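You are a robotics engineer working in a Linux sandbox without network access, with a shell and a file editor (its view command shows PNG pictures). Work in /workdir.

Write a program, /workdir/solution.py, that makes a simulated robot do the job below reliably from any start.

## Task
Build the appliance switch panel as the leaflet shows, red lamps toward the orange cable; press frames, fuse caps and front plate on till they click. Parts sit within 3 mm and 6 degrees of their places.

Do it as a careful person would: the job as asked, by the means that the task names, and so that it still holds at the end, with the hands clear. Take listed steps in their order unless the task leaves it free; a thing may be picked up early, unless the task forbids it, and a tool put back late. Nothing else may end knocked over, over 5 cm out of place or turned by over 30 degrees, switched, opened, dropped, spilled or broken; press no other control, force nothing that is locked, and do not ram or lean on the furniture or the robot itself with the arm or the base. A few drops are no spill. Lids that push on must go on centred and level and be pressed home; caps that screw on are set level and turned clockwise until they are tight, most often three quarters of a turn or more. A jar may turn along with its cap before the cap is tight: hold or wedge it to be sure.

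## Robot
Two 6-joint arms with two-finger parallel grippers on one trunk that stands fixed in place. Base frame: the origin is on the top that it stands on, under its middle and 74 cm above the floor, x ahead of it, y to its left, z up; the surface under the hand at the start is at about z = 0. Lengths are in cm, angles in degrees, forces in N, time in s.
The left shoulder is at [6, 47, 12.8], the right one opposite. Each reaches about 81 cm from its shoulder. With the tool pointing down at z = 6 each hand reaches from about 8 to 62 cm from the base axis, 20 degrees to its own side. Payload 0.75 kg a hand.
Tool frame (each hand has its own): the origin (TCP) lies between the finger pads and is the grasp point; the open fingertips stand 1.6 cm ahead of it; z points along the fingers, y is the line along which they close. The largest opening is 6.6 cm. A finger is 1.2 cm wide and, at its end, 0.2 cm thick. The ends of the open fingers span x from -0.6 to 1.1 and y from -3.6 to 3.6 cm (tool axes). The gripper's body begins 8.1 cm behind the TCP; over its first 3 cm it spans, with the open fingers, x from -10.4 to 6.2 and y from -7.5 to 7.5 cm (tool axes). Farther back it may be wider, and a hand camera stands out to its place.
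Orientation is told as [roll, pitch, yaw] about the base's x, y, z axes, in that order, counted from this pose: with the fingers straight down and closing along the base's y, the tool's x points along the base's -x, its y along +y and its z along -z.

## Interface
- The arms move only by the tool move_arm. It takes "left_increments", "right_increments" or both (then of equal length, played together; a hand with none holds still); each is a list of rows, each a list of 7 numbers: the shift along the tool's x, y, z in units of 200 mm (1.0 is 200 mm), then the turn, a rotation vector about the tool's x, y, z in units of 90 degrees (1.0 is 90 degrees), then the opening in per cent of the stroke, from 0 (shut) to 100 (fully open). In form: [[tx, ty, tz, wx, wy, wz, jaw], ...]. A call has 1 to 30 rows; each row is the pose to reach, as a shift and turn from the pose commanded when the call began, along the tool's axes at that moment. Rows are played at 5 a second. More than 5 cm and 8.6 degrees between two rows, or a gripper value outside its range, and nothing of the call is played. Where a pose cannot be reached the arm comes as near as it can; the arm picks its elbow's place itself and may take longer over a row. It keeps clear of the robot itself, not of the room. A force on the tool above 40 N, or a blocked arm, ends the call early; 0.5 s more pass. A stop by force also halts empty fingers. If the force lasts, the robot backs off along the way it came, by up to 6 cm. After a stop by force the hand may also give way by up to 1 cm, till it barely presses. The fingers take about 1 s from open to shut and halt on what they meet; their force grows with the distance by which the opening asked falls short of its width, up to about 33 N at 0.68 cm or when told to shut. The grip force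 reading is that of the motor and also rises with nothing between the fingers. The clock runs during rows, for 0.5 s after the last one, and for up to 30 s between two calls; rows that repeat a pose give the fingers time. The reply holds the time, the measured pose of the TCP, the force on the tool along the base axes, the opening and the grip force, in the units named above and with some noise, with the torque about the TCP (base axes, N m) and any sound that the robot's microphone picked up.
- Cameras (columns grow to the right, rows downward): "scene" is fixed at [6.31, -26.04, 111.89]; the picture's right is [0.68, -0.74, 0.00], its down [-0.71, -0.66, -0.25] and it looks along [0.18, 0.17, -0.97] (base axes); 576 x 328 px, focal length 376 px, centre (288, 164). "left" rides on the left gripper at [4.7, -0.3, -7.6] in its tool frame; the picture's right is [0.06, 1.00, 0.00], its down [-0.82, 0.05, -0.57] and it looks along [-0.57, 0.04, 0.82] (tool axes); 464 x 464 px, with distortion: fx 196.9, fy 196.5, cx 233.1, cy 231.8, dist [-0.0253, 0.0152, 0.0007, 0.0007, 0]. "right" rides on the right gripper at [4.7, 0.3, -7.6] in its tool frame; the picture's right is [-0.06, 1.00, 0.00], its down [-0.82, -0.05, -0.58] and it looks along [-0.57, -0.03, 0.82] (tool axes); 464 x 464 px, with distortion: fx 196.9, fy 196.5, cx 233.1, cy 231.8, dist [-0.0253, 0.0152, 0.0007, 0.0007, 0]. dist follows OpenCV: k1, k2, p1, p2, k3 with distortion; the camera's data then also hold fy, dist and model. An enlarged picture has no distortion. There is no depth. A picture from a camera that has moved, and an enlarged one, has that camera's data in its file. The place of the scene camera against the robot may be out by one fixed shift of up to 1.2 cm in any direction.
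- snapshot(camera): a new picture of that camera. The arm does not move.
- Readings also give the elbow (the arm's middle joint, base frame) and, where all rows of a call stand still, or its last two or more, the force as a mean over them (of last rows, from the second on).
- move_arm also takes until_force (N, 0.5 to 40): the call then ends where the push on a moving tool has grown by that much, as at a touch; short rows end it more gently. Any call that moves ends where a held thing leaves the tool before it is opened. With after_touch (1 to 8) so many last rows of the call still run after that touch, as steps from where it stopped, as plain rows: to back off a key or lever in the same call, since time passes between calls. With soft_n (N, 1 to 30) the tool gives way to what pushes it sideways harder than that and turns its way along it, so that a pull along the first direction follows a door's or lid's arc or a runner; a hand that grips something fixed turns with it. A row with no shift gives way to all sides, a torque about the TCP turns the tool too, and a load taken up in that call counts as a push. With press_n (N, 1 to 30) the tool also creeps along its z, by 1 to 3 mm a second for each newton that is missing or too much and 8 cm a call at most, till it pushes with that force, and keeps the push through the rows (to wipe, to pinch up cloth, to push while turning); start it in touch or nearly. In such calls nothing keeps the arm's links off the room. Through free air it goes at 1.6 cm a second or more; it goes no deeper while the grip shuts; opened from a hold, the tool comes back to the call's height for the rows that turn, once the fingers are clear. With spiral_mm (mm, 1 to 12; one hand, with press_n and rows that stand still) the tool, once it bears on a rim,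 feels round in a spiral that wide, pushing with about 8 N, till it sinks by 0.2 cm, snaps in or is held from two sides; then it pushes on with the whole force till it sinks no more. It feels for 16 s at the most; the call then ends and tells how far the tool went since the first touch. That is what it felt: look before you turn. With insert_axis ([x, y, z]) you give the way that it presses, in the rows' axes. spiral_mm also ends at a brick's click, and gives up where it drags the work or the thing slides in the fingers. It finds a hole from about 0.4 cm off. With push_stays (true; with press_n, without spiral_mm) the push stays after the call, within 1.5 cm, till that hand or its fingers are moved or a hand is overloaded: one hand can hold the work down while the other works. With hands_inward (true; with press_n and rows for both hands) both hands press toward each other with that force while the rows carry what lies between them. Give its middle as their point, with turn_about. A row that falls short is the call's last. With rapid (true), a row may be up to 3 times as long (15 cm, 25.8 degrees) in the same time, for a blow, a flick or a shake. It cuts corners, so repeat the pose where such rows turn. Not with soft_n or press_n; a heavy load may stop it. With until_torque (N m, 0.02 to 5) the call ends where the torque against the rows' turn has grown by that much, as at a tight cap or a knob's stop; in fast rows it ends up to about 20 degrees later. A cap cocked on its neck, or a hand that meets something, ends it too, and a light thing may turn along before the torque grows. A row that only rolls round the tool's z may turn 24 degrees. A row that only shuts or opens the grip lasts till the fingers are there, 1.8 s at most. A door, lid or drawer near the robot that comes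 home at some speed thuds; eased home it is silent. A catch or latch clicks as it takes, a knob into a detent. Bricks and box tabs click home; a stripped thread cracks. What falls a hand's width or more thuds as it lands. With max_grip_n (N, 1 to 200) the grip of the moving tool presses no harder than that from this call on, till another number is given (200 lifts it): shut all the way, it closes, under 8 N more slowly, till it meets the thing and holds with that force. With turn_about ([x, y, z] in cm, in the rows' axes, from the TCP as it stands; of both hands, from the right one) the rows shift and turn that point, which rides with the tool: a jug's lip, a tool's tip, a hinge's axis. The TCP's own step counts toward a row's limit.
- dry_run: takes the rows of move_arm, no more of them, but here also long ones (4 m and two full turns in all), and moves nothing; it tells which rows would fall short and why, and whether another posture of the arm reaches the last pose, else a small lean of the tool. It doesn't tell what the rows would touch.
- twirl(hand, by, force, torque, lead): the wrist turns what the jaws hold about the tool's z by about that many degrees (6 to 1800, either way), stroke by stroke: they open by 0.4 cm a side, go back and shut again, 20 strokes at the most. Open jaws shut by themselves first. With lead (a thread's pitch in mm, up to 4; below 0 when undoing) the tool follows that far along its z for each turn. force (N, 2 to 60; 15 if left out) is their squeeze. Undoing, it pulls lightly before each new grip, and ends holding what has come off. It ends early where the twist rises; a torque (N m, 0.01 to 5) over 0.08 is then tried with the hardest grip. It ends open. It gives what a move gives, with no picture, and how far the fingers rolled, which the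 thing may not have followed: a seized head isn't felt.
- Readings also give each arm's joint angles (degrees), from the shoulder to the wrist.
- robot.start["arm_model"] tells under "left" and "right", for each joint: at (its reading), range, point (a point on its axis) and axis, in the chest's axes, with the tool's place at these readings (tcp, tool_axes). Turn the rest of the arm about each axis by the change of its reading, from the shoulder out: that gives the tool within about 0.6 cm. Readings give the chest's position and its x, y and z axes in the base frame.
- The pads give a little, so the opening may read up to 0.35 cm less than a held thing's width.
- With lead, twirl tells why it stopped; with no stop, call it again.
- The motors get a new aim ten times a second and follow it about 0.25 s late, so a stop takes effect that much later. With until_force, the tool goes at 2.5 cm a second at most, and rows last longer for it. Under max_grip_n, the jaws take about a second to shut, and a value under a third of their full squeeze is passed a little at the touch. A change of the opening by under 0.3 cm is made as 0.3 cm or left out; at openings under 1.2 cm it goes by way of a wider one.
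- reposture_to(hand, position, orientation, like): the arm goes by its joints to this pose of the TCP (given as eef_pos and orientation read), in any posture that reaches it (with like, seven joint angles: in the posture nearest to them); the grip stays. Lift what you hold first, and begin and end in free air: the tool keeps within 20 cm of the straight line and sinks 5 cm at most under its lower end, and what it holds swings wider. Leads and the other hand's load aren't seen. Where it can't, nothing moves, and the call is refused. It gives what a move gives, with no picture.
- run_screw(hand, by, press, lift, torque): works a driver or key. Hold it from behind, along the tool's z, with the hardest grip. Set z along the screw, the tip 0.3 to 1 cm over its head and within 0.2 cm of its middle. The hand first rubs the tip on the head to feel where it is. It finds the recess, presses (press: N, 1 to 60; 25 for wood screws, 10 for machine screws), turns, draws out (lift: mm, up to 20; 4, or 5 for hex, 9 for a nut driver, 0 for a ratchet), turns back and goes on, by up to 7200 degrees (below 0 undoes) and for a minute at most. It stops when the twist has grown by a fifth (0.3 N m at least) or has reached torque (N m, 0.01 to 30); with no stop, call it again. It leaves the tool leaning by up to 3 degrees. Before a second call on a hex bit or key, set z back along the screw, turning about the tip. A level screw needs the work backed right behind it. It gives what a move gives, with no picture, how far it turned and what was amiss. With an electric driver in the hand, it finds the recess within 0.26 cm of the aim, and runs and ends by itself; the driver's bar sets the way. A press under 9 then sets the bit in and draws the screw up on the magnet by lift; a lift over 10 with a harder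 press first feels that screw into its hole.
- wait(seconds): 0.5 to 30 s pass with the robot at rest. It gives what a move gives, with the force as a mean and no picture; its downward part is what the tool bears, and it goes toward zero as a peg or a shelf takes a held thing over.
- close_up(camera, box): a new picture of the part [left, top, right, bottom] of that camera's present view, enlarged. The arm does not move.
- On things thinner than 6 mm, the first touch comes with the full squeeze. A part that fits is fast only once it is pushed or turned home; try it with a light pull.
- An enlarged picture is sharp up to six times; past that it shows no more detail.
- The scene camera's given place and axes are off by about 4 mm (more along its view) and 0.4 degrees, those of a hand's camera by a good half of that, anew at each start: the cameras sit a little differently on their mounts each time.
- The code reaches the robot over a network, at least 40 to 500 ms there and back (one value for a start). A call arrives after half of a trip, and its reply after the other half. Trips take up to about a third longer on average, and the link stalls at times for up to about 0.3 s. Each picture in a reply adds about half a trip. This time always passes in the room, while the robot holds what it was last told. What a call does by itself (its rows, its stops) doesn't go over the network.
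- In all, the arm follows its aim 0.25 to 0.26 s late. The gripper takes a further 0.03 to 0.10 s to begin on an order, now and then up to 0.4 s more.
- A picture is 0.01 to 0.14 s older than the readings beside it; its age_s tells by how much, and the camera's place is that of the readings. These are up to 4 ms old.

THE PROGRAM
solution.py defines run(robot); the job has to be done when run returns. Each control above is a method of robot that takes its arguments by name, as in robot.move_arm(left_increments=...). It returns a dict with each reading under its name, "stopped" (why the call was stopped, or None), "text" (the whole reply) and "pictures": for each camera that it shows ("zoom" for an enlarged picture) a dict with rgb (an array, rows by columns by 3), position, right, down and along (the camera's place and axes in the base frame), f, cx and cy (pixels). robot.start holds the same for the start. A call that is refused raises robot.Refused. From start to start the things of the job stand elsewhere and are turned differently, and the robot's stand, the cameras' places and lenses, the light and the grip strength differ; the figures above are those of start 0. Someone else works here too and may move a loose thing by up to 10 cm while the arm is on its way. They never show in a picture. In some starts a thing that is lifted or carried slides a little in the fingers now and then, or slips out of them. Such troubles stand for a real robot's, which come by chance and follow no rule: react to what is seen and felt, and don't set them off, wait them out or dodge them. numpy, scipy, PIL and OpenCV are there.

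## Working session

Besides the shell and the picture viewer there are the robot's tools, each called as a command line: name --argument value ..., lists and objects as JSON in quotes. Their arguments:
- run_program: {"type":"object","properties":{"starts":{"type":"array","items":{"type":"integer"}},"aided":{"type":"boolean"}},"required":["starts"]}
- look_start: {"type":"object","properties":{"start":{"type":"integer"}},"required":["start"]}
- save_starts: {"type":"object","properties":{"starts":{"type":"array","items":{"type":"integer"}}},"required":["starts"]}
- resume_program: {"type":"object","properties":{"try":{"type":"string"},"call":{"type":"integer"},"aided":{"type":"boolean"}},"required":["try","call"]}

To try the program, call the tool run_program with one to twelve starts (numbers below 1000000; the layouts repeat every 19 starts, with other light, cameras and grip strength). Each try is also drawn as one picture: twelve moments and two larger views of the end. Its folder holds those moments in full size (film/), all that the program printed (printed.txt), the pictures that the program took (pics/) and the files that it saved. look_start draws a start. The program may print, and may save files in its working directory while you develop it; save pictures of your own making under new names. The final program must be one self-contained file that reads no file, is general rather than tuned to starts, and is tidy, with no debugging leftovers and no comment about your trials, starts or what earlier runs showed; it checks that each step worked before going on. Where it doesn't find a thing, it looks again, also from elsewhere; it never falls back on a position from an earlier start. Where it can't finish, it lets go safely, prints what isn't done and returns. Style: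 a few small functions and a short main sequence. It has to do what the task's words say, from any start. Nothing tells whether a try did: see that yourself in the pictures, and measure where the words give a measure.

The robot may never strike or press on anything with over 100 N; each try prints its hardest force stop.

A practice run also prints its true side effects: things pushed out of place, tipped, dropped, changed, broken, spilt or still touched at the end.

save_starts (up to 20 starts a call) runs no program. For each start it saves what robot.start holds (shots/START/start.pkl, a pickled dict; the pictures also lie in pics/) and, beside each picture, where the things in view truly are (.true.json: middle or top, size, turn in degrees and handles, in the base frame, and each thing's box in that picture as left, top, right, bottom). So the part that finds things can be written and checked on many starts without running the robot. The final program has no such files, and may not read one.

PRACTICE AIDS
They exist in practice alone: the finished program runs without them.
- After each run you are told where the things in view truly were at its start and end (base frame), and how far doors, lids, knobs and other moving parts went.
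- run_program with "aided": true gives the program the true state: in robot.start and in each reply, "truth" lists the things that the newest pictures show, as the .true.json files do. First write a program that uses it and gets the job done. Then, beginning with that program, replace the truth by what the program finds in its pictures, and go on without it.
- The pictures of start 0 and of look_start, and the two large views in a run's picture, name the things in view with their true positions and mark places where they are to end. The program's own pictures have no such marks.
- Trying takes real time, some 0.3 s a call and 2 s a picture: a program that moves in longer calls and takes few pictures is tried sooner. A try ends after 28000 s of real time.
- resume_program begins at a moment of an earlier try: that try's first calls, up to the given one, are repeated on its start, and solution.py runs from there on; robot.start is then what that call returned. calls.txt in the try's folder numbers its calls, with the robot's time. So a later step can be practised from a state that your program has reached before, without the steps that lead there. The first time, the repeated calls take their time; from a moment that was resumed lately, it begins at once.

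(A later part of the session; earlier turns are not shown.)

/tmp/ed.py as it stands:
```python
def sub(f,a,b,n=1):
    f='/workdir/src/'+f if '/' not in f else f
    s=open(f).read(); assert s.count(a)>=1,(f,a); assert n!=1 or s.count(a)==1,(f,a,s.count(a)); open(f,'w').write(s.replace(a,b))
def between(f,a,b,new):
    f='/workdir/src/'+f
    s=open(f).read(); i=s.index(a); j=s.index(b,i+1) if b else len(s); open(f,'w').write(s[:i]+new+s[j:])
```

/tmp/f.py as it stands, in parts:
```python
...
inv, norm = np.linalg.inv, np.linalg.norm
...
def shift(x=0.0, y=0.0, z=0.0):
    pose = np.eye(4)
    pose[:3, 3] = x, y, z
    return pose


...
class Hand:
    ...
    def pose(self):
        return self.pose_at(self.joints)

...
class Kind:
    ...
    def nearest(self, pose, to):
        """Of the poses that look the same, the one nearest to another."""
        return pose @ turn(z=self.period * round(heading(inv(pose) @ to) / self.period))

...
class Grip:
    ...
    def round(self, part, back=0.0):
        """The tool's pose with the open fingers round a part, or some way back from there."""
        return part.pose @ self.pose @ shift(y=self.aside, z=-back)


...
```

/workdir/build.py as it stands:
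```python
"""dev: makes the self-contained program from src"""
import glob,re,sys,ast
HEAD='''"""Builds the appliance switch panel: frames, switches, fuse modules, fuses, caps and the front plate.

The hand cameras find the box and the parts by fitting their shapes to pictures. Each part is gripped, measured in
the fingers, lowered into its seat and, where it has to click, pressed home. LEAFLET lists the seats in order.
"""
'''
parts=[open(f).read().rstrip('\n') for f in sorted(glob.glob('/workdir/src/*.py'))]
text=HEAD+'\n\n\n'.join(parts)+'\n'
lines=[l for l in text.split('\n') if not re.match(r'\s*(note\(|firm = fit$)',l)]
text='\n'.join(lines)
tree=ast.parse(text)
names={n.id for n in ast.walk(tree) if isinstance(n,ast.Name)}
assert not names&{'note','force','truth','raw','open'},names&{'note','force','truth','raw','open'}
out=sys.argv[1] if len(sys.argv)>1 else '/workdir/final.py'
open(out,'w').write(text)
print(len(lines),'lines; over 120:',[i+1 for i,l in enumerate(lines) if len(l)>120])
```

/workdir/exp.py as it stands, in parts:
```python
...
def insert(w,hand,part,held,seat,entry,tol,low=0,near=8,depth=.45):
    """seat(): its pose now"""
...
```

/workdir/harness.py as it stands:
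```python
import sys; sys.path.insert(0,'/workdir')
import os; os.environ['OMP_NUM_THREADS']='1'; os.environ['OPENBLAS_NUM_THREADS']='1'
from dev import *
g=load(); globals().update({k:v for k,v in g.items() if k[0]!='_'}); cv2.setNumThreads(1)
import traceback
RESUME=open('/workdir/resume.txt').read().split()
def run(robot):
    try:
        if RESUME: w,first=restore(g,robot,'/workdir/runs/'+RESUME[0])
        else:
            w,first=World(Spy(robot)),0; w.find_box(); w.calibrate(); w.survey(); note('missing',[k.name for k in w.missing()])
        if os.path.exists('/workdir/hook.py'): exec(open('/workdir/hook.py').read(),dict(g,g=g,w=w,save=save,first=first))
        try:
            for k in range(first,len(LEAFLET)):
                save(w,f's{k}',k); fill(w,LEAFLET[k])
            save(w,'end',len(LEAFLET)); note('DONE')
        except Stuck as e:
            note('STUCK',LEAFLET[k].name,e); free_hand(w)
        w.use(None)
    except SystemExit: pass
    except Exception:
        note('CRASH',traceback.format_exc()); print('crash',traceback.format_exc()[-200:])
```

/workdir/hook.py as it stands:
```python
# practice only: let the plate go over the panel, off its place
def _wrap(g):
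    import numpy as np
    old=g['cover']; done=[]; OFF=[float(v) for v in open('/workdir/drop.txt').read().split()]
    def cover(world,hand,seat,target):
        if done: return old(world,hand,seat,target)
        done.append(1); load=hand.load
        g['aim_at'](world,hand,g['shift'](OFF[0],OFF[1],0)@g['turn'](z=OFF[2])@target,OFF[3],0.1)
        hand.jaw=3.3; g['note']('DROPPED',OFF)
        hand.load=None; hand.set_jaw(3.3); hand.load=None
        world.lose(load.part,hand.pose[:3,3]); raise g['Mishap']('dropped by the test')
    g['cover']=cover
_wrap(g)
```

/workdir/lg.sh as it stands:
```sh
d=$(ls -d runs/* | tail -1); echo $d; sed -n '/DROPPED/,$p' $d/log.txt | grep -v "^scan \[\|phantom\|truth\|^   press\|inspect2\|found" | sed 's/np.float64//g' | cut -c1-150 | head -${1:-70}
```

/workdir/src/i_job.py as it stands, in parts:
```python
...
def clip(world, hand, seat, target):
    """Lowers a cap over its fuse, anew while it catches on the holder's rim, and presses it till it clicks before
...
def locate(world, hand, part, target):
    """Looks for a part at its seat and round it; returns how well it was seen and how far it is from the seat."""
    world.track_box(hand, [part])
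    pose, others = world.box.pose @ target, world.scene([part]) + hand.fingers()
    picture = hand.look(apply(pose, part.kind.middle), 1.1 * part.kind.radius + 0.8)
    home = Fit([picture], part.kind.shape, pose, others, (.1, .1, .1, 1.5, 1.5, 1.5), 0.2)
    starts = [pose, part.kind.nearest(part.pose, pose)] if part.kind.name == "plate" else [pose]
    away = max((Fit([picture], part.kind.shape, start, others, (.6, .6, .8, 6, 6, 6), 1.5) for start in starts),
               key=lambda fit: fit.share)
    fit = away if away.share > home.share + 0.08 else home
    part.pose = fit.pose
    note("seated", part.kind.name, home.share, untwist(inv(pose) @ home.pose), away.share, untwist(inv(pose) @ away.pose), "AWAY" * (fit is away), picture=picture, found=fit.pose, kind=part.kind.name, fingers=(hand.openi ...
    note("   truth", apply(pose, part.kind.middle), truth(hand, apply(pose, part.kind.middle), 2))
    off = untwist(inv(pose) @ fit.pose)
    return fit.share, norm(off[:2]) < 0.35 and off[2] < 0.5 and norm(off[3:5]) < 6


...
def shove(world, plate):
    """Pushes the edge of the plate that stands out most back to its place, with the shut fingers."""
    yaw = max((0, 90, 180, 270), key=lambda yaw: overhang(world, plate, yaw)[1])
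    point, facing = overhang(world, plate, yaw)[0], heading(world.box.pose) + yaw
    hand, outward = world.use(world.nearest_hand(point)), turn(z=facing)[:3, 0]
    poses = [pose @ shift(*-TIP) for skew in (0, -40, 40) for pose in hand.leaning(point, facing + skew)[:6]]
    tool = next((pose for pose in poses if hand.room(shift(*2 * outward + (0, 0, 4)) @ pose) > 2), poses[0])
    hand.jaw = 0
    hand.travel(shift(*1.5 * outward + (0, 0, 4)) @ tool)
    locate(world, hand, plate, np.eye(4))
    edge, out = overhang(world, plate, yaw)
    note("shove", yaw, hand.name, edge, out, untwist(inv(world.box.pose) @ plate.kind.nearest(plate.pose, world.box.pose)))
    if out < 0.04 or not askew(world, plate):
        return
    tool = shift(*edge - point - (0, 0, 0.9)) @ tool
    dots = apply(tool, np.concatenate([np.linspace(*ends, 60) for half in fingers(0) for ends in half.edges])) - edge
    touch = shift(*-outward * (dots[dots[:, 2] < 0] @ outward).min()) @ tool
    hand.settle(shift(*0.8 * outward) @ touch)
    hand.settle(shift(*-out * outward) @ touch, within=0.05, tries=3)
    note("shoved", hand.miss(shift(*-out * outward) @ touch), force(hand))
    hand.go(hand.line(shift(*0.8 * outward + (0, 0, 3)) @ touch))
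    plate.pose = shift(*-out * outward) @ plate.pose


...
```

```bash
cd /workdir; sh lg.sh 60 | grep -v "^panel"
```

```text
runs/078_start164
DROPPED [-0.7, 0.7, 3.0, 3.5]
MISHAP dropped by the test
scan panel #25
inspect [33.81  0.9   8.59] [ 0.04 -0.06  1.  ] [33.7   0.98  8.49] [-0.   -0.01  1.  ] [0.7  0.69 0.68 0.69 0.68 0.69 0.68 0.68 0.69 0.69 0.68 0.69 0
seated plate 0.18 [-0.03  0.05  0.   -0.5   0.07 -0.42] 0.52 [-0.22  0.17  1.25  1.61  0.38  3.43] AWAY #29
shove 180 left [26.12  6.33  9.53] 0.55 [-0.22  0.17  1.25  1.61  0.38  3.43]
shoved [0.   0.01 0.04] [ 2.4 -3.4 -1.1]
seated plate 0.4 [ 0.17 -0.05  0.14  0.4  -1.2   3.  ] 0.51 [-0.19  0.17  1.04  0.24  0.65  3.05] AWAY #31
seated plate 0.53 [ 0.13  0.06  0.13  0.13 -4.64  2.7 ] 0.55 [-0.13  0.22  1.02  0.45  0.72  3.22]  #33
touch [0.08 0.13 1.08] [-2.5 -3.4 19.3]
  [834] move_arm  1259.6 | stops so far: 1, the hardest at 42 N / stopped in row 2 (right hand): the force on the tool passed its limit at 42 N (the r
click False [0.02 0.14 1.1 ]
seated plate 0.09 [ 0.01  0.09  0.02  0.06  0.38 -0.96] 0.57 [-0.3   0.13  1.04 -0.35 -0.32  2.64] AWAY #35
seated plate 0.42 [ 0.08  0.06  0.18  1.27 -3.45  3.  ] 0.53 [-0.15  0.17  1.05  0.21  0.61  3.24] AWAY #37
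seated plate 0.39 [ 0.09  0.    0.14 -0.92 -4.53  2.14] 0.53 [-0.24  0.09  1.16 -0.5   0.65  3.03] AWAY #39
MISHAP it does not lie in its seat
seated plate 0.23 [-0.04  0.17 -0.02 -0.9  -0.51  0.72] 0.45 [-0.23  0.08  1.22  1.54  0.48  2.5 ] AWAY #41
shove 180 left [26.26  4.7   9.43] 0.4 [-0.23  0.08  1.22  1.54  0.48  2.5 ]
shoved [-0.02 -0.03 -0.05] [-2.   4.7 -0.8]
seated plate 0.79 [-0.   -0.02  0.12  0.09 -0.18 -1.06] 0.81 [-0.01 -0.02  0.12  0.05 -0.2  -1.06]  #43
touch [-0.02 -0.02  0.11] [0.2 0.9 2. ]
  [877] move_arm  1334.2 | heard: snap / stops so far: 1, the hardest at 42 N
click True [-0.11 -0.1  -0.04]
saved end at call 881 t 1336.5 cpu 57
DONE
```

```bash
cd /workdir; grep -h "^seated plate" runs/0[4-6]*/log.txt | python3 -c "
import sys,re,numpy as np
R=[]
for l in sys.stdin:
    s=[float(x) for x in re.findall(r'(?:plate|\]) ([\d.]+) \[',l)]; v=[np.array(x.split(),float) for x in re.findall(r'\[([^\]]*)\]',l)]
    R.append((s[0],s[1],np.linalg.norm(v[0][3:5]),v[0][2],np.linalg.norm(v[1][3:5]),v[1][2],np.hypot(*v[1][:2])))
R=np.array(R); print(len(R)); print(np.percentile(R,[0,2,50,98,100],axis=0).round(2)); print(R[np.argsort(-R[:,2])[:6]].round(2)); print(R[np.argsort(R[:,0])[:6]].round(2))"
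```

```text
74
[[ 0.68  0.66  0.04 -0.21  0.05 -0.22  0.01]
 [ 0.69  0.66  0.05 -0.08  0.05 -0.08  0.01]
 [ 0.81  0.76  0.28  0.    0.28  0.    0.04]
 [ 0.89  0.88  1.16  0.11  1.55  0.11  0.13]
 [ 0.89  0.89  1.64  0.16  1.59  0.16  0.19]]
[[ 0.74  0.72  1.64  0.04  0.37  0.04  0.06]
 [ 0.74  0.74  1.48  0.02  1.59  0.02  0.09]
 [ 0.83  0.83  0.78 -0.02  0.82 -0.02  0.04]
 [ 0.82  0.82  0.6   0.05  0.17  0.01  0.04]
 [ 0.71  0.72  0.59 -0.    0.39 -0.    0.05]
 [ 0.89  0.88  0.56  0.07  0.64  0.07  0.11]]
[[ 0.68  0.7   0.33 -0.05  0.38 -0.06  0.04]
 [ 0.69  0.67  0.19 -0.03  1.59 -0.02  0.12]
 [ 0.69  0.69  0.55 -0.    0.29 -0.01  0.19]
 [ 0.7   0.71  0.13  0.01  0.13  0.01  0.03]
 [ 0.7   0.7   0.21  0.1   0.76  0.09  0.06]
 [ 0.71  0.72  0.59 -0.    0.39 -0.    0.05]]
```

```bash
cd /workdir; cat > /tmp/e11.py <<'EOF'
import sys; sys.path.insert(0,'/tmp')
from ed import *
sub('i_job.py','''    starts = [pose, part.kind.nearest(part.pose, pose)] if part.kind.name == "plate" else [pose]
''','''    starts, lean = ([pose, part.kind.nearest(part.pose, pose)], 2.5) if part.kind.name == "plate" else ([pose], 6)
''')
sub('i_job.py','off[2] < 0.5 and norm(off[3:5]) < 6','off[2] < 0.5 and norm(off[3:5]) < lean')
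EOF
python3 /tmp/e11.py; python3 build.py /tmp/f.py;  echo "0.3 -1.1 0 3.6" > drop.txt
```

```text
1646 lines; over 120: []
```

resume_program --try "067_start164" --call 711

```text
start 164: the program ran to its end; ended at 1309 s after 150 calls; force stops 0; side effects: none; picture: runs/079_start164/film.png
truly, at the start (base frame, cm): fridge switch module middle [22.8, 40.1, 3.1], turned -1.0 degrees; fuse module middle [32.5, -14.2, 3.3], turned 32.0 degrees; cartridge fuse middle [23.0, -15.1, 2.5], turned -90.0 degrees; hood switch module middle [28.0, 40.0, 3.1], turned 11.0 degrees; fuse module middle [33.9, -19.6, 3.3], turned -89.0 degrees; cartridge fuse middle [23.0, -22.3, 2.5], turned -90.0 degrees; washer switch module middle [16.0, 17.0, 2.3], turned -96.0 degrees; fuse module middle [30.3, -38.1, 3.3], turned 21.0 degrees; cartridge fuse middle [23.0, -18.7, 2.5], turned -90.0 degrees; hob switch module middle [17.2, 30.4, 2.4], turned -73.0 degrees; fuse module middle [33.8, -24.3, 3.3], turned -69.0 degrees; cartridge fuse middle [23.0, -25.9, 2.5], turned -90.0 degrees; grid frame middle [45.5, 22.0, 2.3], turned -90.0 degrees; grid frame middle [36.7, 22.0, 2.3], turned -90.0 degrees; fuse cap middle [27.7, -14.0, 2.1], turned -90.0 degrees; fuse cap middle [27.7, -19.2, 2.1], turned -90.0 degrees
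truly, at the end (base frame, cm): fridge switch module middle [36.6, 4.6, 6.9], turned -91.0 degrees; fuse module middle [30.6, 4.7, 7.1], turned -90.0 degrees; hood switch module middle [36.6, 2.1, 6.9], turned -90.0 degrees; fuse module middle [30.6, 2.1, 7.1], turned 89.0 degrees; washer switch module middle [36.5, -0.5, 6.9], turned -91.0 degrees; fuse module middle [30.5, -3.0, 7.1], turned 90.0 degrees; hob switch module middle [36.5, -3.0, 6.9], turned -90.0 degrees; fuse module middle [30.5, -0.4, 7.1], turned 90.0 degrees; fuse cap middle [30.6, 4.7, 9.6], turned 18.0 degrees; fuse cap middle [30.6, 2.1, 9.6], turned 29.0 degrees; fuse cap middle [30.5, -0.4, 9.6], turned 93.0 degrees; fuse cap middle [30.5, -3.0, 9.6], turned 53.0 degrees; front plate middle [33.5, 0.8, 7.2], turned -91.0 degrees
```

```bash
cd /workdir; sh lg.sh 80 | grep -v "^panel"
```

```text
runs/079_start164
DROPPED [0.3, -1.1, 0.0, 3.6]
MISHAP dropped by the test
scan panel #25
inspect [34.33 -0.2   9.98] [ 0.28 -0.07  0.96] [34.45 -0.43  9.43] [ 0.25 -0.01  0.97] [0.65 0.65 0.65 0.65 0.65 0.65 0.65 0.65 0.65 0.65 0.65 0.65 0
seated plate 0.06 [-0.03  0.03  0.01 -0.28 -0.22  0.16] 0.71 [ 0.37 -1.18  2.08 -0.1  14.26  0.07] AWAY #29
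shove 270 right [34.71 -7.73 10.14] 1.18 [ 0.37 -1.18  2.08 -0.1  14.26  0.07]
shoved [ 0.02  0.09 -0.02] [-2.  -5.   0.1]
seated plate 0.21 [-0.05 -0.25  0.06 -0.13 -0.56  0.48] 0.38 [ 0.27  0.24  2.84 -8.89 16.19 -1.61] AWAY #31
seated plate 0.32 [-0.02  0.01  0.    0.14 -0.46 -0.93] 0.56 [ 1.5   0.13  1.6  -0.45 16.04 -2.9 ] AWAY #33
seated plate 0.34 [ 0.27 -0.03 -0.07  1.18 -1.63 -0.37] 0.61 [ 1.52  0.15  1.54 -0.57 15.81 -3.21] AWAY #35
MISHAP it does not lie in its seat
seated plate 0.25 [-0.07 -0.05  0.   -0.88 -0.67 -0.24] 0.62 [ 1.57  0.06  1.69 -0.41 17.15 -2.44] AWAY #37
shove 0 left [42.95  1.02  7.37] 1.65 [ 1.57  0.06  1.69 -0.41 17.15 -2.44]
shoved [0.62 0.26 0.33] [ 5.7 -1.9  8.3]
seated plate 0.85 [ 0.   -0.02  0.09  0.18  0.06 -0.25] 0.83 [ 0.01 -0.02  0.1   0.16  0.06 -0.26]  #39
touch [0.03 0.06 0.12] [1.2 0.7 2.8]
  [855] move_arm  1297.5 | heard: snap
click True [ 0.04  0.04 -0.05]
saved end at call 859 t 1299.8 cpu 47
DONE
```

```bash
cd /workdir; cat > /tmp/e12.py <<'EOF'
import sys; sys.path.insert(0,'/tmp')
from ed import *
sub('i_job.py','''    tool = shift(*edge - point - (0, 0, 0.9)) @ tool
''','''    depth = np.clip(edge[2] - world.box.pose[2, 3] - 0.25, 0.3, 0.9)
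    tool = shift(*edge - point - (0, 0, depth)) @ tool
''')
EOF
python3 /tmp/e12.py; python3 build.py /tmp/f.py; rm hook.py; : > resume.txt; cp harness.py solution.py
```

```text
1647 lines; over 120: []
```

run_program --starts '[200,201,202,203,204,205,206,207,208,209,210,211]'

```text
start 200: the program ran to its end; ended at 1073 s after 735 calls; force stops 0; side effects: none; picture: runs/080_start200/film.png
truly, at the start (base frame, cm): fridge switch module middle [29.2, 33.8, 3.1], turned -165.0 degrees; fuse module middle [42.1, -31.2, 3.3], turned -42.0 degrees; cartridge fuse middle [23.0, -25.1, 2.5], turned -90.0 degrees; hood switch module middle [21.4, 20.2, 3.1], turned 83.0 degrees; fuse module middle [35.1, -30.9, 3.3], turned -99.0 degrees; cartridge fuse middle [23.0, -32.3, 2.5], turned -90.0 degrees; washer switch module middle [14.5, -14.9, 1.9], turned -13.0 degrees; fuse module middle [33.9, -23.4, 3.3], turned -177.0 degrees; cartridge fuse middle [23.0, -28.7, 2.5], turned -90.0 degrees; hob switch module middle [15.7, 30.0, 1.2], turned 148.0 degrees; fuse module middle [34.5, -38.1, 3.3], turned 9.0 degrees; cartridge fuse middle [23.0, -35.9, 2.5], turned -90.0 degrees; grid frame middle [45.5, 12.0, 2.3], turned -90.0 degrees; grid frame middle [36.7, 12.0, 2.3], turned -90.0 degrees; fuse cap middle [27.7, -24.0, 2.1], turned -90.0 degrees; fuse cap middle [27.7, -29.2, 2.1], turned -90.0 degrees
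truly, at the end (base frame, cm): fridge switch module middle [36.8, -5.3, 6.9], turned -90.0 degrees; fuse module middle [30.7, -10.5, 7.1], turned 90.0 degrees; hood switch module middle [36.8, -7.9, 6.9], turned -90.0 degrees; fuse module middle [30.7, -7.9, 7.1], turned -90.0 degrees; washer switch module middle [36.8, -10.4, 6.9], turned -90.0 degrees; fuse module middle [30.8, -5.3, 7.1], turned -90.0 degrees; hob switch module middle [36.7, -13.0, 6.9], turned -90.0 degrees; fuse module middle [30.8, -12.9, 7.1], turned 90.0 degrees; grid frame middle [30.8, -9.1, 6.9], turned -90.0 degrees; grid frame middle [36.8, -9.1, 6.9], turned -90.0 degrees; fuse cap middle [30.8, -5.3, 9.6], turned 41.0 degrees; fuse cap middle [30.7, -7.9, 9.6], turned 142.0 degrees; fuse cap middle [30.7, -10.5, 9.6], turned 89.0 degrees; fuse cap middle [30.8, -12.9, 9.6], turned -1.0 degrees; front plate middle [33.8, -9.1, 7.2], turned 90.0 degrees; switch box middle [34.8, -9.1, 4.3], turned -90.0 degrees

start 201: the program ran to its end; ended at 1276 s after 745 calls; force stops 0; side effects: none; picture: runs/080_start201/film.png
truly, at the start (base frame, cm): fridge switch module middle [15.7, 0.4, 1.9], turned -18.0 degrees; fuse module middle [34.3, -24.0, 3.3], turned -86.0 degrees; cartridge fuse middle [23.0, -25.1, 2.5], turned -90.0 degrees; hood switch module middle [26.5, 9.1, 3.1], turned -130.0 degrees; fuse module middle [43.7, -31.4, 3.3], turned -117.0 degrees; cartridge fuse middle [23.0, -32.3, 2.5], turned -90.0 degrees; washer switch module middle [16.1, 11.9, 1.9], turned 166.0 degrees; fuse module middle [30.5, -49.9, 3.3], turned 69.0 degrees; cartridge fuse middle [23.0, -28.7, 2.5], turned -90.0 degrees; hob switch module middle [17.6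, 27.2, 2.4], turned 84.0 degrees; fuse module middle [34.1, -43.0, 3.3], turned -95.0 degrees; cartridge fuse middle [23.0, -35.9, 2.5], turned -90.0 degrees; grid frame middle [45.5, 12.0, 2.3], turned -90.0 degrees; grid frame middle [36.7, 12.0, 2.3], turned -90.0 degrees; fuse cap middle [27.7, -24.0, 2.1], turned -90.0 degrees; fuse cap middle [27.7, -29.2, 2.1], turned -90.0 degrees
truly, at the end (base frame, cm): fridge switch module middle [36.4, -5.1, 6.9], turned -89.0 degrees; fuse module middle [30.4, -5.2, 7.1], turned -90.0 degrees; hood switch module middle [36.5, -7.6, 6.9], turned -89.0 degrees; fuse module middle [30.4, -7.7, 7.1], turned -90.0 degrees; washer switch module middle [36.5, -10.2, 6.9], turned -89.0 degrees; fuse module middle [30.5, -12.8, 7.1], turned 91.0 degrees; hob switch module middle [36.5, -12.7, 6.9], turned -90.0 degrees; fuse module middle [30.5, -10.2, 7.1], turned 90.0 degrees; grid frame middle [30.5, -8.9, 6.9], turned -90.0 degrees; grid frame middle [36.5, -8.9, 6.9], turned -90.0 degrees; fuse cap middle [30.4, -5.2, 9.6], turned 121.0 degrees; fuse cap middle [30.4, -7.7, 9.6], turned 90.0 degrees; fuse cap middle [30.5, -10.2, 9.6], turned 33.0 degrees; fuse cap middle [30.5, -12.8, 9.6], turned 16.0 degrees; front plate middle [33.5, -8.9, 7.2], turned 91.0 degrees; switch box middle [34.5, -8.9, 4.3], turned -90.0 degrees

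start 202: the program ran to its end; ended at 1075 s after 720 calls; force stops 0; side effects: none; picture: runs/080_start202/film.png
truly, at the start (base frame, cm): fridge switch module middle [22.8, 40.1, 3.1], turned -1.0 degrees; fuse module middle [32.5, -14.2, 3.3], turned 32.0 degrees; cartridge fuse middle [23.0, -15.1, 2.5], turned -90.0 degrees; hood switch module middle [28.0, 40.0, 3.1], turned 11.0 degrees; fuse module middle [33.9, -19.6, 3.3], turned -89.0 degrees; cartridge fuse middle [23.0, -22.3, 2.5], turned -90.0 degrees; washer switch module middle [16.0, 17.0, 2.3], turned -96.0 degrees; fuse module middle [30.3, -38.1, 3.3], turned 21.0 degrees; cartridge fuse middle [23.0, -18.7, 2.5], turned -90.0 degrees; hob switch module middle [17.2, 30.4, 2.4], turned -73.0 degrees; fuse module middle [33.8, -24.3, 3.3], turned -69.0 degrees; cartridge fuse middle [23.0, -25.9, 2.5], turned -90.0 degrees; grid frame middle [45.5, 22.0, 2.3], turned -90.0 degrees; grid frame middle [36.7, 22.0, 2.3], turned -90.0 degrees; fuse cap middle [27.7, -14.0, 2.1], turned -90.0 degrees; fuse cap middle [27.7, -19.2, 2.1], turned -90.0 degrees
truly, at the end (base frame, cm): fridge switch module middle [36.5, 4.7, 6.9], turned -90.0 degrees; fuse module middle [30.4, 4.7, 7.1], turned -90.0 degrees; cartridge fuse middle [30.4, 4.7, 8.8], turned 18.0 degrees; hood switch module middle [36.5, 2.2, 6.9], turned -90.0 degrees; fuse module middle [30.4, 2.1, 7.1], turned 90.0 degrees; washer switch module middle [36.5, -0.4, 6.9], turned -90.0 degrees; fuse module middle [30.4, -2.9, 7.1], turned 90.0 degrees; hob switch module middle [36.4, -2.9, 6.9], turned -91.0 degrees; fuse module middle [30.5, -0.4, 7.1], turned 90.0 degrees; grid frame middle [30.5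, 0.9, 6.9], turned -90.0 degrees; grid frame middle [36.5, 0.9, 6.9], turned 90.0 degrees; fuse cap middle [30.4, 4.7, 9.6], turned 15.0 degrees; fuse cap middle [30.4, 2.1, 9.6], turned 26.0 degrees; fuse cap middle [30.5, -0.4, 9.6], turned 101.0 degrees; fuse cap middle [30.4, -2.9, 9.6], turned 60.0 degrees; front plate middle [33.5, 0.9, 7.2], turned -90.0 degrees

start 203: the program ran to its end; ended at 997 s after 683 calls; force stops 0; side effects: none; picture: runs/080_start203/film.png
truly, at the start (base frame, cm): fridge switch module middle [20.0, 32.7, 3.1], turned -72.0 degrees; fuse module middle [34.3, -14.0, 3.3], turned -86.0 degrees; cartridge fuse middle [23.0, -15.1, 2.5], turned -90.0 degrees; hood switch module middle [23.7, 24.7, 3.1], turned -94.0 degrees; fuse module middle [33.9, -19.6, 3.3], turned -89.0 degrees; cartridge fuse middle [23.0, -22.3, 2.5], turned -90.0 degrees; washer switch module middle [13.1, -3.6, 1.9], turned -15.0 degrees; fuse module middle [34.3, -25.2, 3.3], turned -92.0 degrees; cartridge fuse middle [23.0, -18.7, 2.5], turned -90.0 degrees; hob switch module middle [16.8, 17.9, 2.3], turned -100.0 degrees; fuse module middle [31.8, -34.5, 3.3], turned -160.0 degrees; cartridge fuse middle [23.0, -25.9, 2.5], turned -90.0 degrees; grid frame middle [45.5, 22.0, 2.3], turned -90.0 degrees; grid frame middle [36.7, 22.0, 2.3], turned -90.0 degrees; fuse cap middle [27.7, -14.0, 2.1], turned -90.0 degrees; fuse cap middle [27.7, -19.2, 2.1], turned -90.0 degrees
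truly, at the end (base frame, cm): fridge switch module middle [36.6, 4.7, 6.9], turned -90.0 degrees; fuse module middle [30.6, 4.8, 7.1], turned 90.0 degrees; hood switch module middle [36.6, 2.2, 6.9], turned -90.0 degrees; fuse module middle [30.5, 2.2, 7.1], turned 90.0 degrees; washer switch module middle [36.6, -0.4, 6.9], turned -90.0 degrees; fuse module middle [30.5, -0.3, 7.1], turned 90.0 degrees; hob switch module middle [36.6, -2.9, 6.9], turned -91.0 degrees; fuse module middle [30.5, -2.9, 7.1], turned -90.0 degrees; grid frame middle [30.6, 1.0, 6.9], turned -90.0 degrees; grid frame middle [36.6, 0.9, 6.9], turned 90.0 degrees; fuse cap middle [30.6, 4.8, 9.6], turned 165.0 degrees; fuse cap middle [30.5, 2.2, 9.6], turned 33.0 degrees; fuse cap middle [30.5, -0.3, 9.6], turned 47.0 degrees; fuse cap middle [30.5, -2.9, 9.6], turned 53.0 degrees; front plate middle [33.6, 0.9, 7.2], turned 89.0 degrees

start 204: the program ran to its end; ended at 986 s after 687 calls; force stops 0; side effects: none; picture: runs/080_start204/film.png
truly, at the start (base frame, cm): fridge switch module middle [16.0, 22.9, 1.9], turned 111.0 degrees; fuse module middle [34.3, -14.0, 3.3], turned -86.0 degrees; cartridge fuse middle [23.0, -15.1, 2.5], turned -90.0 degrees; hood switch module middle [23.2, 33.0, 3.1], turned -159.0 degrees; fuse module middle [33.9, -19.6, 3.3], turned -89.0 degrees; cartridge fuse middle [23.0, -22.3, 2.5], turned -90.0 degrees; washer switch module middle [28.3, 24.5, 3.1], turned 154.0 degrees; fuse module middle [34.3, -25.2, 3.3], turned -92.0 degrees; cartridge fuse middle [23.0, -18.7, 2.5], turned -90.0 degrees; hob switch module middle [16.2, 7.8, 1.9], turned 101.0 degrees; fuse module middle [49.0, -22.1, 3.3],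 turned -82.0 degrees; cartridge fuse middle [23.0, -25.9, 2.5], turned -90.0 degrees; grid frame middle [45.5, 22.0, 2.3], turned -90.0 degrees; grid frame middle [36.7, 22.0, 2.3], turned -90.0 degrees; fuse cap middle [26.2, -12.2, 2.1], turned 2.0 degrees; fuse cap middle [27.7, -19.2, 2.1], turned -90.0 degrees
truly, at the end (base frame, cm): fridge switch module middle [36.6, 4.7, 6.9], turned -90.0 degrees; fuse module middle [30.6, 4.6, 7.1], turned 90.0 degrees; cartridge fuse middle [30.6, 4.6, 8.8], turned 8.0 degrees; hood switch module middle [36.6, 2.1, 6.9], turned -90.0 degrees; fuse module middle [30.5, 2.1, 7.1], turned 90.0 degrees; cartridge fuse middle [30.5, 2.0, 8.8], turned 17.0 degrees; washer switch module middle [36.5, -0.4, 6.9], turned -90.0 degrees; fuse module middle [30.6, -0.4, 7.1], turned -90.0 degrees; cartridge fuse middle [30.5, -0.5, 8.8], turned 41.0 degrees; hob switch module middle [36.5, -2.9, 6.9], turned -90.0 degrees; fuse module middle [30.6, -3.0, 7.1], turned -90.0 degrees; grid frame middle [30.6, 0.9, 6.9], turned -90.0 degrees; grid frame middle [36.6, 0.8, 6.9], turned 90.0 degrees; fuse cap middle [30.6, 4.6, 9.6], turned -101.0 degrees; fuse cap middle [30.5, 2.1, 9.6], turned 24.0 degrees; fuse cap middle [30.6, -0.4, 9.6], turned 45.0 degrees

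start 205: the program ran to its end; ended at 1064 s after 709 calls; force stops 0; side effects: none; picture: runs/080_start205/film.png
truly, at the start (base frame, cm): fridge switch module middle [16.7, 3.8, 1.9], turned 12.0 degrees; fuse module middle [30.5, -31.3, 3.3], turned 37.0 degrees; cartridge fuse middle [23.0, -10.1, 2.5], turned -90.0 degrees; hood switch module middle [26.4, 22.2, 3.1], turned 88.0 degrees; fuse module middle [35.2, -11.8, 3.3], turned 88.0 degrees; cartridge fuse middle [23.0, -17.3, 2.5], turned -90.0 degrees; washer switch module middle [15.8, 31.5, 1.9], turned -116.0 degrees; fuse module middle [34.3, -20.2, 3.3], turned -92.0 degrees; cartridge fuse middle [23.0, -13.7, 2.5], turned -90.0 degrees; hob switch module middle [16.4, 22.6, 1.9], turned 157.0 degrees; fuse module middle [33.9, -25.8, 3.3], turned -95.0 degrees; cartridge fuse middle [23.0, -20.9, 2.5], turned -90.0 degrees; grid frame middle [45.5, 27.0, 2.3], turned -90.0 degrees; grid frame middle [36.7, 27.0, 2.3], turned -90.0 degrees; fuse cap middle [27.7, -9.0, 2.1], turned -90.0 degrees; fuse cap middle [27.7, -14.2, 2.1], turned -90.0 degrees
truly, at the end (base frame, cm): fridge switch module middle [36.7, 9.9, 6.9], turned -90.0 degrees; fuse module middle [30.7, 2.3, 7.1], turned -90.0 degrees; cartridge fuse middle [30.7, 9.9, 8.8], turned -130.0 degrees; hood switch module middle [36.7, 7.4, 6.9], turned -90.0 degrees; fuse module middle [30.7, 9.8, 7.1], turned 90.0 degrees; cartridge fuse middle [30.6, 7.3, 8.8], turned 7.0 degrees; washer switch module middle [36.6, 4.9, 6.9], turned -90.0 degrees; fuse module middle [30.7, 7.3, 7.1], turned 90.0 degrees; cartridge fuse middle [30.7, 4.8, 8.8], turned 154.0 degrees; hob switch module middle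 [36.7, 2.2, 6.9], turned -90.0 degrees; fuse module middle [30.7, 4.8, 7.1], turned 90.0 degrees; grid frame middle [30.7, 6.1, 6.9], turned -90.0 degrees; grid frame middle [36.7, 6.1, 6.9], turned -90.0 degrees; fuse cap middle [30.7, 9.8, 9.6], turned -132.0 degrees; fuse cap middle [30.7, 7.3, 9.6], turned 13.0 degrees; fuse cap middle [30.7, 4.8, 9.6], turned 23.0 degrees

start 206: the program ran to its end; ended at 1127 s after 767 calls; force stops 0; side effects: none; picture: runs/080_start206/film.png
truly, at the start (base frame, cm): fridge switch module middle [15.4, -6.9, 1.2], turned 29.0 degrees; fuse module middle [45.8, -21.8, 3.3], turned 80.0 degrees; cartridge fuse middle [23.0, -15.1, 2.5], turned -90.0 degrees; hood switch module middle [16.9, 34.3, 1.9], turned 78.0 degrees; fuse module middle [39.8, -21.4, 3.3], turned 0.0 degrees; washer switch module middle [15.7, 9.9, 1.2], turned -35.0 degrees; fuse module middle [34.8, -28.5, 3.3], turned -2.0 degrees; cartridge fuse middle [23.0, -18.7, 2.5], turned -90.0 degrees; hob switch module middle [17.7, 26.9, 2.4], turned -90.0 degrees; fuse module middle [31.1, -37.5, 3.3], turned -158.0 degrees; cartridge fuse middle [23.0, -25.9, 2.5], turned -90.0 degrees; grid frame middle [45.5, 22.0, 2.3], turned -90.0 degrees; grid frame middle [36.7, 22.0, 2.3], turned -90.0 degrees; fuse cap middle [27.7, -14.0, 2.1], turned -90.0 degrees; fuse cap middle [27.7, -19.2, 2.1], turned -90.0 degrees; fuse cap middle [27.7, -24.4, 2.1], turned -90.0 degrees
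truly, at the end (base frame, cm): fridge switch module middle [36.5, 5.0, 6.9], turned -90.0 degrees; fuse module middle [30.5, 2.4, 7.1], turned 89.0 degrees; hood switch module middle [36.5, 2.4, 6.9], turned -90.0 degrees; fuse module middle [30.5, 5.0, 7.1], turned -91.0 degrees; washer switch module middle [36.5, -0.1, 6.9], turned -90.0 degrees; fuse module middle [30.5, -0.1, 7.1], turned 89.0 degrees; hob switch module middle [36.5, -2.6, 6.9], turned -90.0 degrees; fuse module middle [30.5, -2.7, 7.1], turned -91.0 degrees; grid frame middle [30.5, 1.2, 6.9], turned -91.0 degrees; grid frame middle [36.5, 1.2, 6.9], turned 90.0 degrees; fuse cap middle [30.5, 5.0, 9.6], turned 168.0 degrees; fuse cap middle [30.5, 2.4, 9.6], turned 165.0 degrees; fuse cap middle [30.5, -0.1, 9.6], turned 42.0 degrees; fuse cap middle [30.5, -2.7, 9.6], turned 177.0 degrees; front plate middle [33.5, 1.2, 7.2], turned 90.0 degrees

start 207: the program ran to its end; ended at 1197 s after 744 calls; force stops 0; side effects: none; picture: runs/080_start207/film.png
truly, at the start (base frame, cm): fridge switch module middle [16.3, 11.7, 1.9], turned -144.0 degrees; fuse module middle [34.3, -24.0, 3.3], turned -86.0 degrees; cartridge fuse middle [23.0, -25.1, 2.5], turned -90.0 degrees; hood switch module middle [26.7, 28.0, 3.1], turned -35.0 degrees; fuse module middle [35.1, -33.8, 3.3], turned 11.0 degrees; cartridge fuse middle [23.0, -32.3, 2.5], turned -90.0 degrees; washer switch module middle [29.7, 14.0, 3.1], turned 11.0 degrees; fuse module middle [33.5, -48.7, 3.3], turned -87.0 degrees; cartridge fuse middle [23.0, -28.7, 2.5], turned -90.0 degrees; hob switch module middle [15.9, -2.7, 1.2], turned -55.0 degrees; fuse module middle [32.6, -42.3, 3.3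], turned 44.0 degrees; cartridge fuse middle [23.0, -35.9, 2.5], turned -90.0 degrees; grid frame middle [45.5, 12.0, 2.3], turned -90.0 degrees; grid frame middle [36.7, 12.0, 2.3], turned -90.0 degrees; fuse cap middle [27.7, -24.0, 2.1], turned -90.0 degrees; fuse cap middle [27.7, -29.2, 2.1], turned -90.0 degrees
truly, at the end (base frame, cm): fridge switch module middle [36.6, -5.3, 6.9], turned -91.0 degrees; fuse module middle [30.7, -5.2, 7.1], turned -90.0 degrees; hood switch module middle [36.7, -7.8, 6.9], turned -91.0 degrees; fuse module middle [30.6, -7.8, 7.1], turned 90.0 degrees; washer switch module middle [36.6, -10.4, 6.9], turned -91.0 degrees; fuse module middle [30.6, -12.8, 7.1], turned -90.0 degrees; hob switch module middle [36.6, -12.9, 6.9], turned -91.0 degrees; fuse module middle [30.6, -10.3, 7.1], turned 89.0 degrees; grid frame middle [30.6, -9.0, 6.9], turned -90.0 degrees; grid frame middle [36.6, -9.1, 6.9], turned -91.0 degrees; fuse cap middle [30.7, -5.2, 9.6], turned 104.0 degrees; fuse cap middle [30.6, -7.8, 9.6], turned 96.0 degrees; fuse cap middle [30.6, -10.3, 9.6], turned -106.0 degrees; fuse cap middle [30.6, -12.8, 9.6], turned -13.0 degrees; front plate middle [33.6, -9.0, 7.2], turned 89.0 degrees; switch box middle [34.6, -9.1, 4.3], turned -91.0 degrees

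start 208: the program ran to its end; ended at 1011 s after 688 calls; force stops 0; side effects: none; picture: runs/080_start208/film.png
truly, at the start (base frame, cm): fridge switch module middle [15.0, -0.3, 1.9], turned -164.0 degrees; fuse module middle [36.4, -24.6, 3.3], turned -118.0 degrees; cartridge fuse middle [23.0, -25.1, 2.5], turned -90.0 degrees; hood switch module middle [30.0, 30.0, 3.1], turned -11.0 degrees; fuse module middle [33.9, -29.6, 3.3], turned -89.0 degrees; cartridge fuse middle [23.0, -32.3, 2.5], turned -90.0 degrees; washer switch module middle [21.7, 6.8, 3.1], turned 74.0 degrees; fuse module middle [34.3, -35.2, 3.3], turned -92.0 degrees; cartridge fuse middle [23.0, -28.7, 2.5], turned -90.0 degrees; hob switch module middle [14.6, 25.7, 1.2], turned 17.0 degrees; fuse module middle [31.4, -44.7, 3.3], turned -31.0 degrees; cartridge fuse middle [23.0, -35.9, 2.5], turned -90.0 degrees; grid frame middle [45.5, 12.0, 2.3], turned -90.0 degrees; grid frame middle [36.7, 12.0, 2.3], turned -90.0 degrees; fuse cap middle [27.7, -24.0, 2.1], turned -90.0 degrees; fuse cap middle [27.7, -29.2, 2.1], turned -90.0 degrees
truly, at the end (base frame, cm): fridge switch module middle [36.5, -5.2, 6.9], turned -90.0 degrees; fuse module middle [30.5, -5.2, 7.1], turned -89.0 degrees; cartridge fuse middle [30.5, -5.2, 8.8], turned 132.0 degrees; hood switch module middle [36.4, -7.7, 6.9], turned -90.0 degrees; fuse module middle [30.4, -7.8, 7.1], turned -90.0 degrees; washer switch module middle [36.5, -10.2, 6.9], turned -90.0 degrees; fuse module middle [30.5, -10.3, 7.1], turned -89.0 degrees; hob switch module middle [36.5, -12.8, 6.9], turned -90.0 degrees; fuse module middle [30.5, -12.8, 7.1], turned 91.0 degrees; grid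 frame middle [30.5, -9.0, 6.9], turned -89.0 degrees; grid frame middle [36.5, -9.0, 6.9], turned -90.0 degrees; fuse cap middle [30.5, -5.2, 9.6], turned 45.0 degrees; fuse cap middle [30.4, -7.8, 9.6], turned 119.0 degrees; fuse cap middle [30.5, -10.3, 9.6], turned -76.0 degrees; fuse cap middle [30.5, -12.8, 9.6], turned 8.0 degrees; front plate middle [33.5, -9.0, 7.2], turned 90.0 degrees

start 209: the program ran to its end; ended at 1083 s after 667 calls; force stops 0; side effects: none; picture: runs/080_start209/film.png
truly, at the start (base frame, cm): fridge switch module middle [24.0, 22.5, 3.1], turned -33.0 degrees; fuse module middle [34.3, -24.0, 3.3], turned -86.0 degrees; cartridge fuse middle [23.0, -25.1, 2.5], turned -90.0 degrees; hood switch module middle [28.0, 5.9, 3.1], turned -122.0 degrees; fuse module middle [31.2, -49.8, 3.3], turned -121.0 degrees; cartridge fuse middle [23.0, -32.3, 2.5], turned -90.0 degrees; washer switch module middle [14.9, -5.2, 1.9], turned 76.0 degrees; fuse module middle [34.5, -29.1, 3.3], turned -72.0 degrees; cartridge fuse middle [23.0, -28.7, 2.5], turned -90.0 degrees; hob switch module middle [21.6, 33.1, 3.1], turned 55.0 degrees; fuse module middle [47.5, -32.2, 3.3], turned 90.0 degrees; cartridge fuse middle [23.0, -35.9, 2.5], turned -90.0 degrees; grid frame middle [45.5, 12.0, 2.3], turned -90.0 degrees; grid frame middle [36.7, 12.0, 2.3], turned -90.0 degrees; fuse cap middle [27.7, -24.0, 2.1], turned -90.0 degrees; fuse cap middle [27.7, -29.2, 2.1], turned -90.0 degrees
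truly, at the end (base frame, cm): fridge switch module middle [36.8, -5.7, 6.9], turned -90.0 degrees; fuse module middle [30.7, -5.7, 7.1], turned -90.0 degrees; hood switch module middle [36.8, -8.2, 6.9], turned -90.0 degrees; fuse module middle [30.8, -13.3, 7.1], turned -90.0 degrees; washer switch module middle [36.8, -10.7, 6.9], turned -90.0 degrees; fuse module middle [30.7, -8.2, 7.1], turned -90.0 degrees; hob switch module middle [36.8, -13.3, 6.9], turned -90.0 degrees; fuse module middle [30.7, -10.8, 7.1], turned -90.0 degrees; grid frame middle [30.8, -9.5, 6.9], turned -90.0 degrees; grid frame middle [36.8, -9.5, 6.9], turned -90.0 degrees; fuse cap middle [30.7, -5.7, 9.6], turned 82.0 degrees; fuse cap middle [30.7, -8.2, 9.6], turned -134.0 degrees; fuse cap middle [30.7, -10.8, 9.6], turned -135.0 degrees; fuse cap middle [30.8, -13.3, 9.6], turned -162.0 degrees; front plate middle [33.8, -9.5, 7.2], turned 91.0 degrees; switch box middle [34.8, -9.5, 4.3], turned -90.0 degrees

start 210: the program ran to its end; ended at 975 s after 690 calls; force stops 0; side effects: none; picture: runs/080_start210/film.png
truly, at the start (base frame, cm): fridge switch module middle [14.1, -5.8, 1.9], turned 131.0 degrees; fuse module middle [34.3, -14.0, 3.3], turned -86.0 degrees; cartridge fuse middle [23.0, -15.1, 2.5], turned -90.0 degrees; hood switch module middle [24.8, 28.1, 3.1], turned -105.0 degrees; fuse module middle [33.6, -25.5, 3.3], turned -49.0 degrees; cartridge fuse middle [23.0, -22.3, 2.5], turned -90.0 degrees; washer switch module middle [22.9, 17.2, 3.1], turned -27.0 degrees; fuse module middle [44.0, -22.5, 3.3], turned 93.0 degrees; cartridge fuse middle [23.0, -18.7, 2.5], turned -90.0 degrees; hob switch module middle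 [29.4, 41.9, 3.1], turned 30.0 degrees; fuse module middle [33.5, -36.6, 3.3], turned -65.0 degrees; cartridge fuse middle [23.0, -25.9, 2.5], turned -90.0 degrees; grid frame middle [45.5, 22.0, 2.3], turned -90.0 degrees; grid frame middle [36.7, 22.0, 2.3], turned -90.0 degrees; fuse cap middle [27.7, -14.0, 2.1], turned -90.0 degrees; fuse cap middle [27.7, -19.2, 2.1], turned -90.0 degrees
truly, at the end (base frame, cm): fridge switch module middle [36.6, 4.7, 6.9], turned -90.0 degrees; fuse module middle [30.6, 4.7, 7.1], turned 90.0 degrees; cartridge fuse middle [30.5, 4.7, 8.8], turned 178.0 degrees; hood switch module middle [36.6, 2.2, 6.9], turned -90.0 degrees; fuse module middle [30.5, -0.4, 7.1], turned -90.0 degrees; cartridge fuse middle [30.6, 2.2, 8.8], turned 168.0 degrees; washer switch module middle [36.6, -0.3, 6.9], turned -90.0 degrees; fuse module middle [30.5, 2.2, 7.1], turned 90.0 degrees; cartridge fuse middle [30.5, -0.4, 8.8], turned 38.0 degrees; hob switch module middle [36.6, -2.9, 6.9], turned -90.0 degrees; fuse module middle [30.5, -2.9, 7.1], turned -90.0 degrees; grid frame middle [30.6, 0.9, 6.9], turned -90.0 degrees; grid frame middle [36.6, 0.9, 6.9], turned 90.0 degrees; fuse cap middle [30.6, 4.7, 9.6], turned 166.0 degrees; fuse cap middle [30.5, 2.2, 9.6], turned 40.0 degrees; fuse cap middle [30.5, -0.4, 9.6], turned 46.0 degrees

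start 211: the program ran to its end; ended at 1133 s after 705 calls; force stops 0; side effects: none; picture: runs/080_start211/film.png
truly, at the start (base frame, cm): fridge switch module middle [16.4, 15.3, 1.9], turned 75.0 degrees; fuse module middle [37.1, -22.0, 3.3], turned 102.0 degrees; cartridge fuse middle [23.0, -15.1, 2.5], turned -90.0 degrees; hood switch module middle [14.8, 33.7, 1.2], turned -147.0 degrees; fuse module middle [45.9, -21.7, 3.3], turned 72.0 degrees; cartridge fuse middle [23.0, -22.3, 2.5], turned -90.0 degrees; washer switch module middle [26.9, 36.7, 3.1], turned -77.0 degrees; fuse module middle [30.6, -39.3, 3.3], turned 77.0 degrees; hob switch module middle [27.5, 22.8, 3.1], turned -77.0 degrees; fuse module middle [34.7, -32.3, 3.3], turned -171.0 degrees; cartridge fuse middle [23.0, -25.9, 2.5], turned -90.0 degrees; grid frame middle [45.5, 22.0, 2.3], turned -90.0 degrees; grid frame middle [36.7, 22.0, 2.3], turned -90.0 degrees; fuse cap middle [27.7, -14.0, 2.1], turned -90.0 degrees; fuse cap middle [27.7, -19.2, 2.1], turned -90.0 degrees; fuse cap middle [27.7, -24.4, 2.1], turned -90.0 degrees
truly, at the end (base frame, cm): fridge switch module middle [36.5, 4.9, 6.9], turned -90.0 degrees; fuse module middle [30.5, 4.8, 7.1], turned -90.0 degrees; cartridge fuse middle [30.5, 4.8, 8.8], turned 21.0 degrees; hood switch module middle [36.5, 2.4, 6.9], turned -90.0 degrees; fuse module middle [30.5, 2.3, 7.1], turned -90.0 degrees; washer switch module middle [36.5, -0.2, 6.9], turned -90.0 degrees; fuse module middle [30.6, -2.8, 7.1], turned -90.0 degrees; hob switch module middle [36.5, -2.8, 6.9], turned -90.0 degrees; fuse module middle [30.5, -0.2, 7.1], turned -90.0 degrees; grid frame middle [30.5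, 1.1, 6.9], turned -90.0 degrees; grid frame middle [36.5, 1.1, 6.9], turned 90.0 degrees; fuse cap middle [30.5, 4.8, 9.6], turned 164.0 degrees; fuse cap middle [30.5, 2.3, 9.6], turned 29.0 degrees; fuse cap middle [30.5, -0.2, 9.6], turned 46.0 degrees; fuse cap middle [30.6, -2.8, 9.6], turned 59.0 degrees; front plate middle [33.5, 1.1, 7.2], turned 90.0 degrees
```

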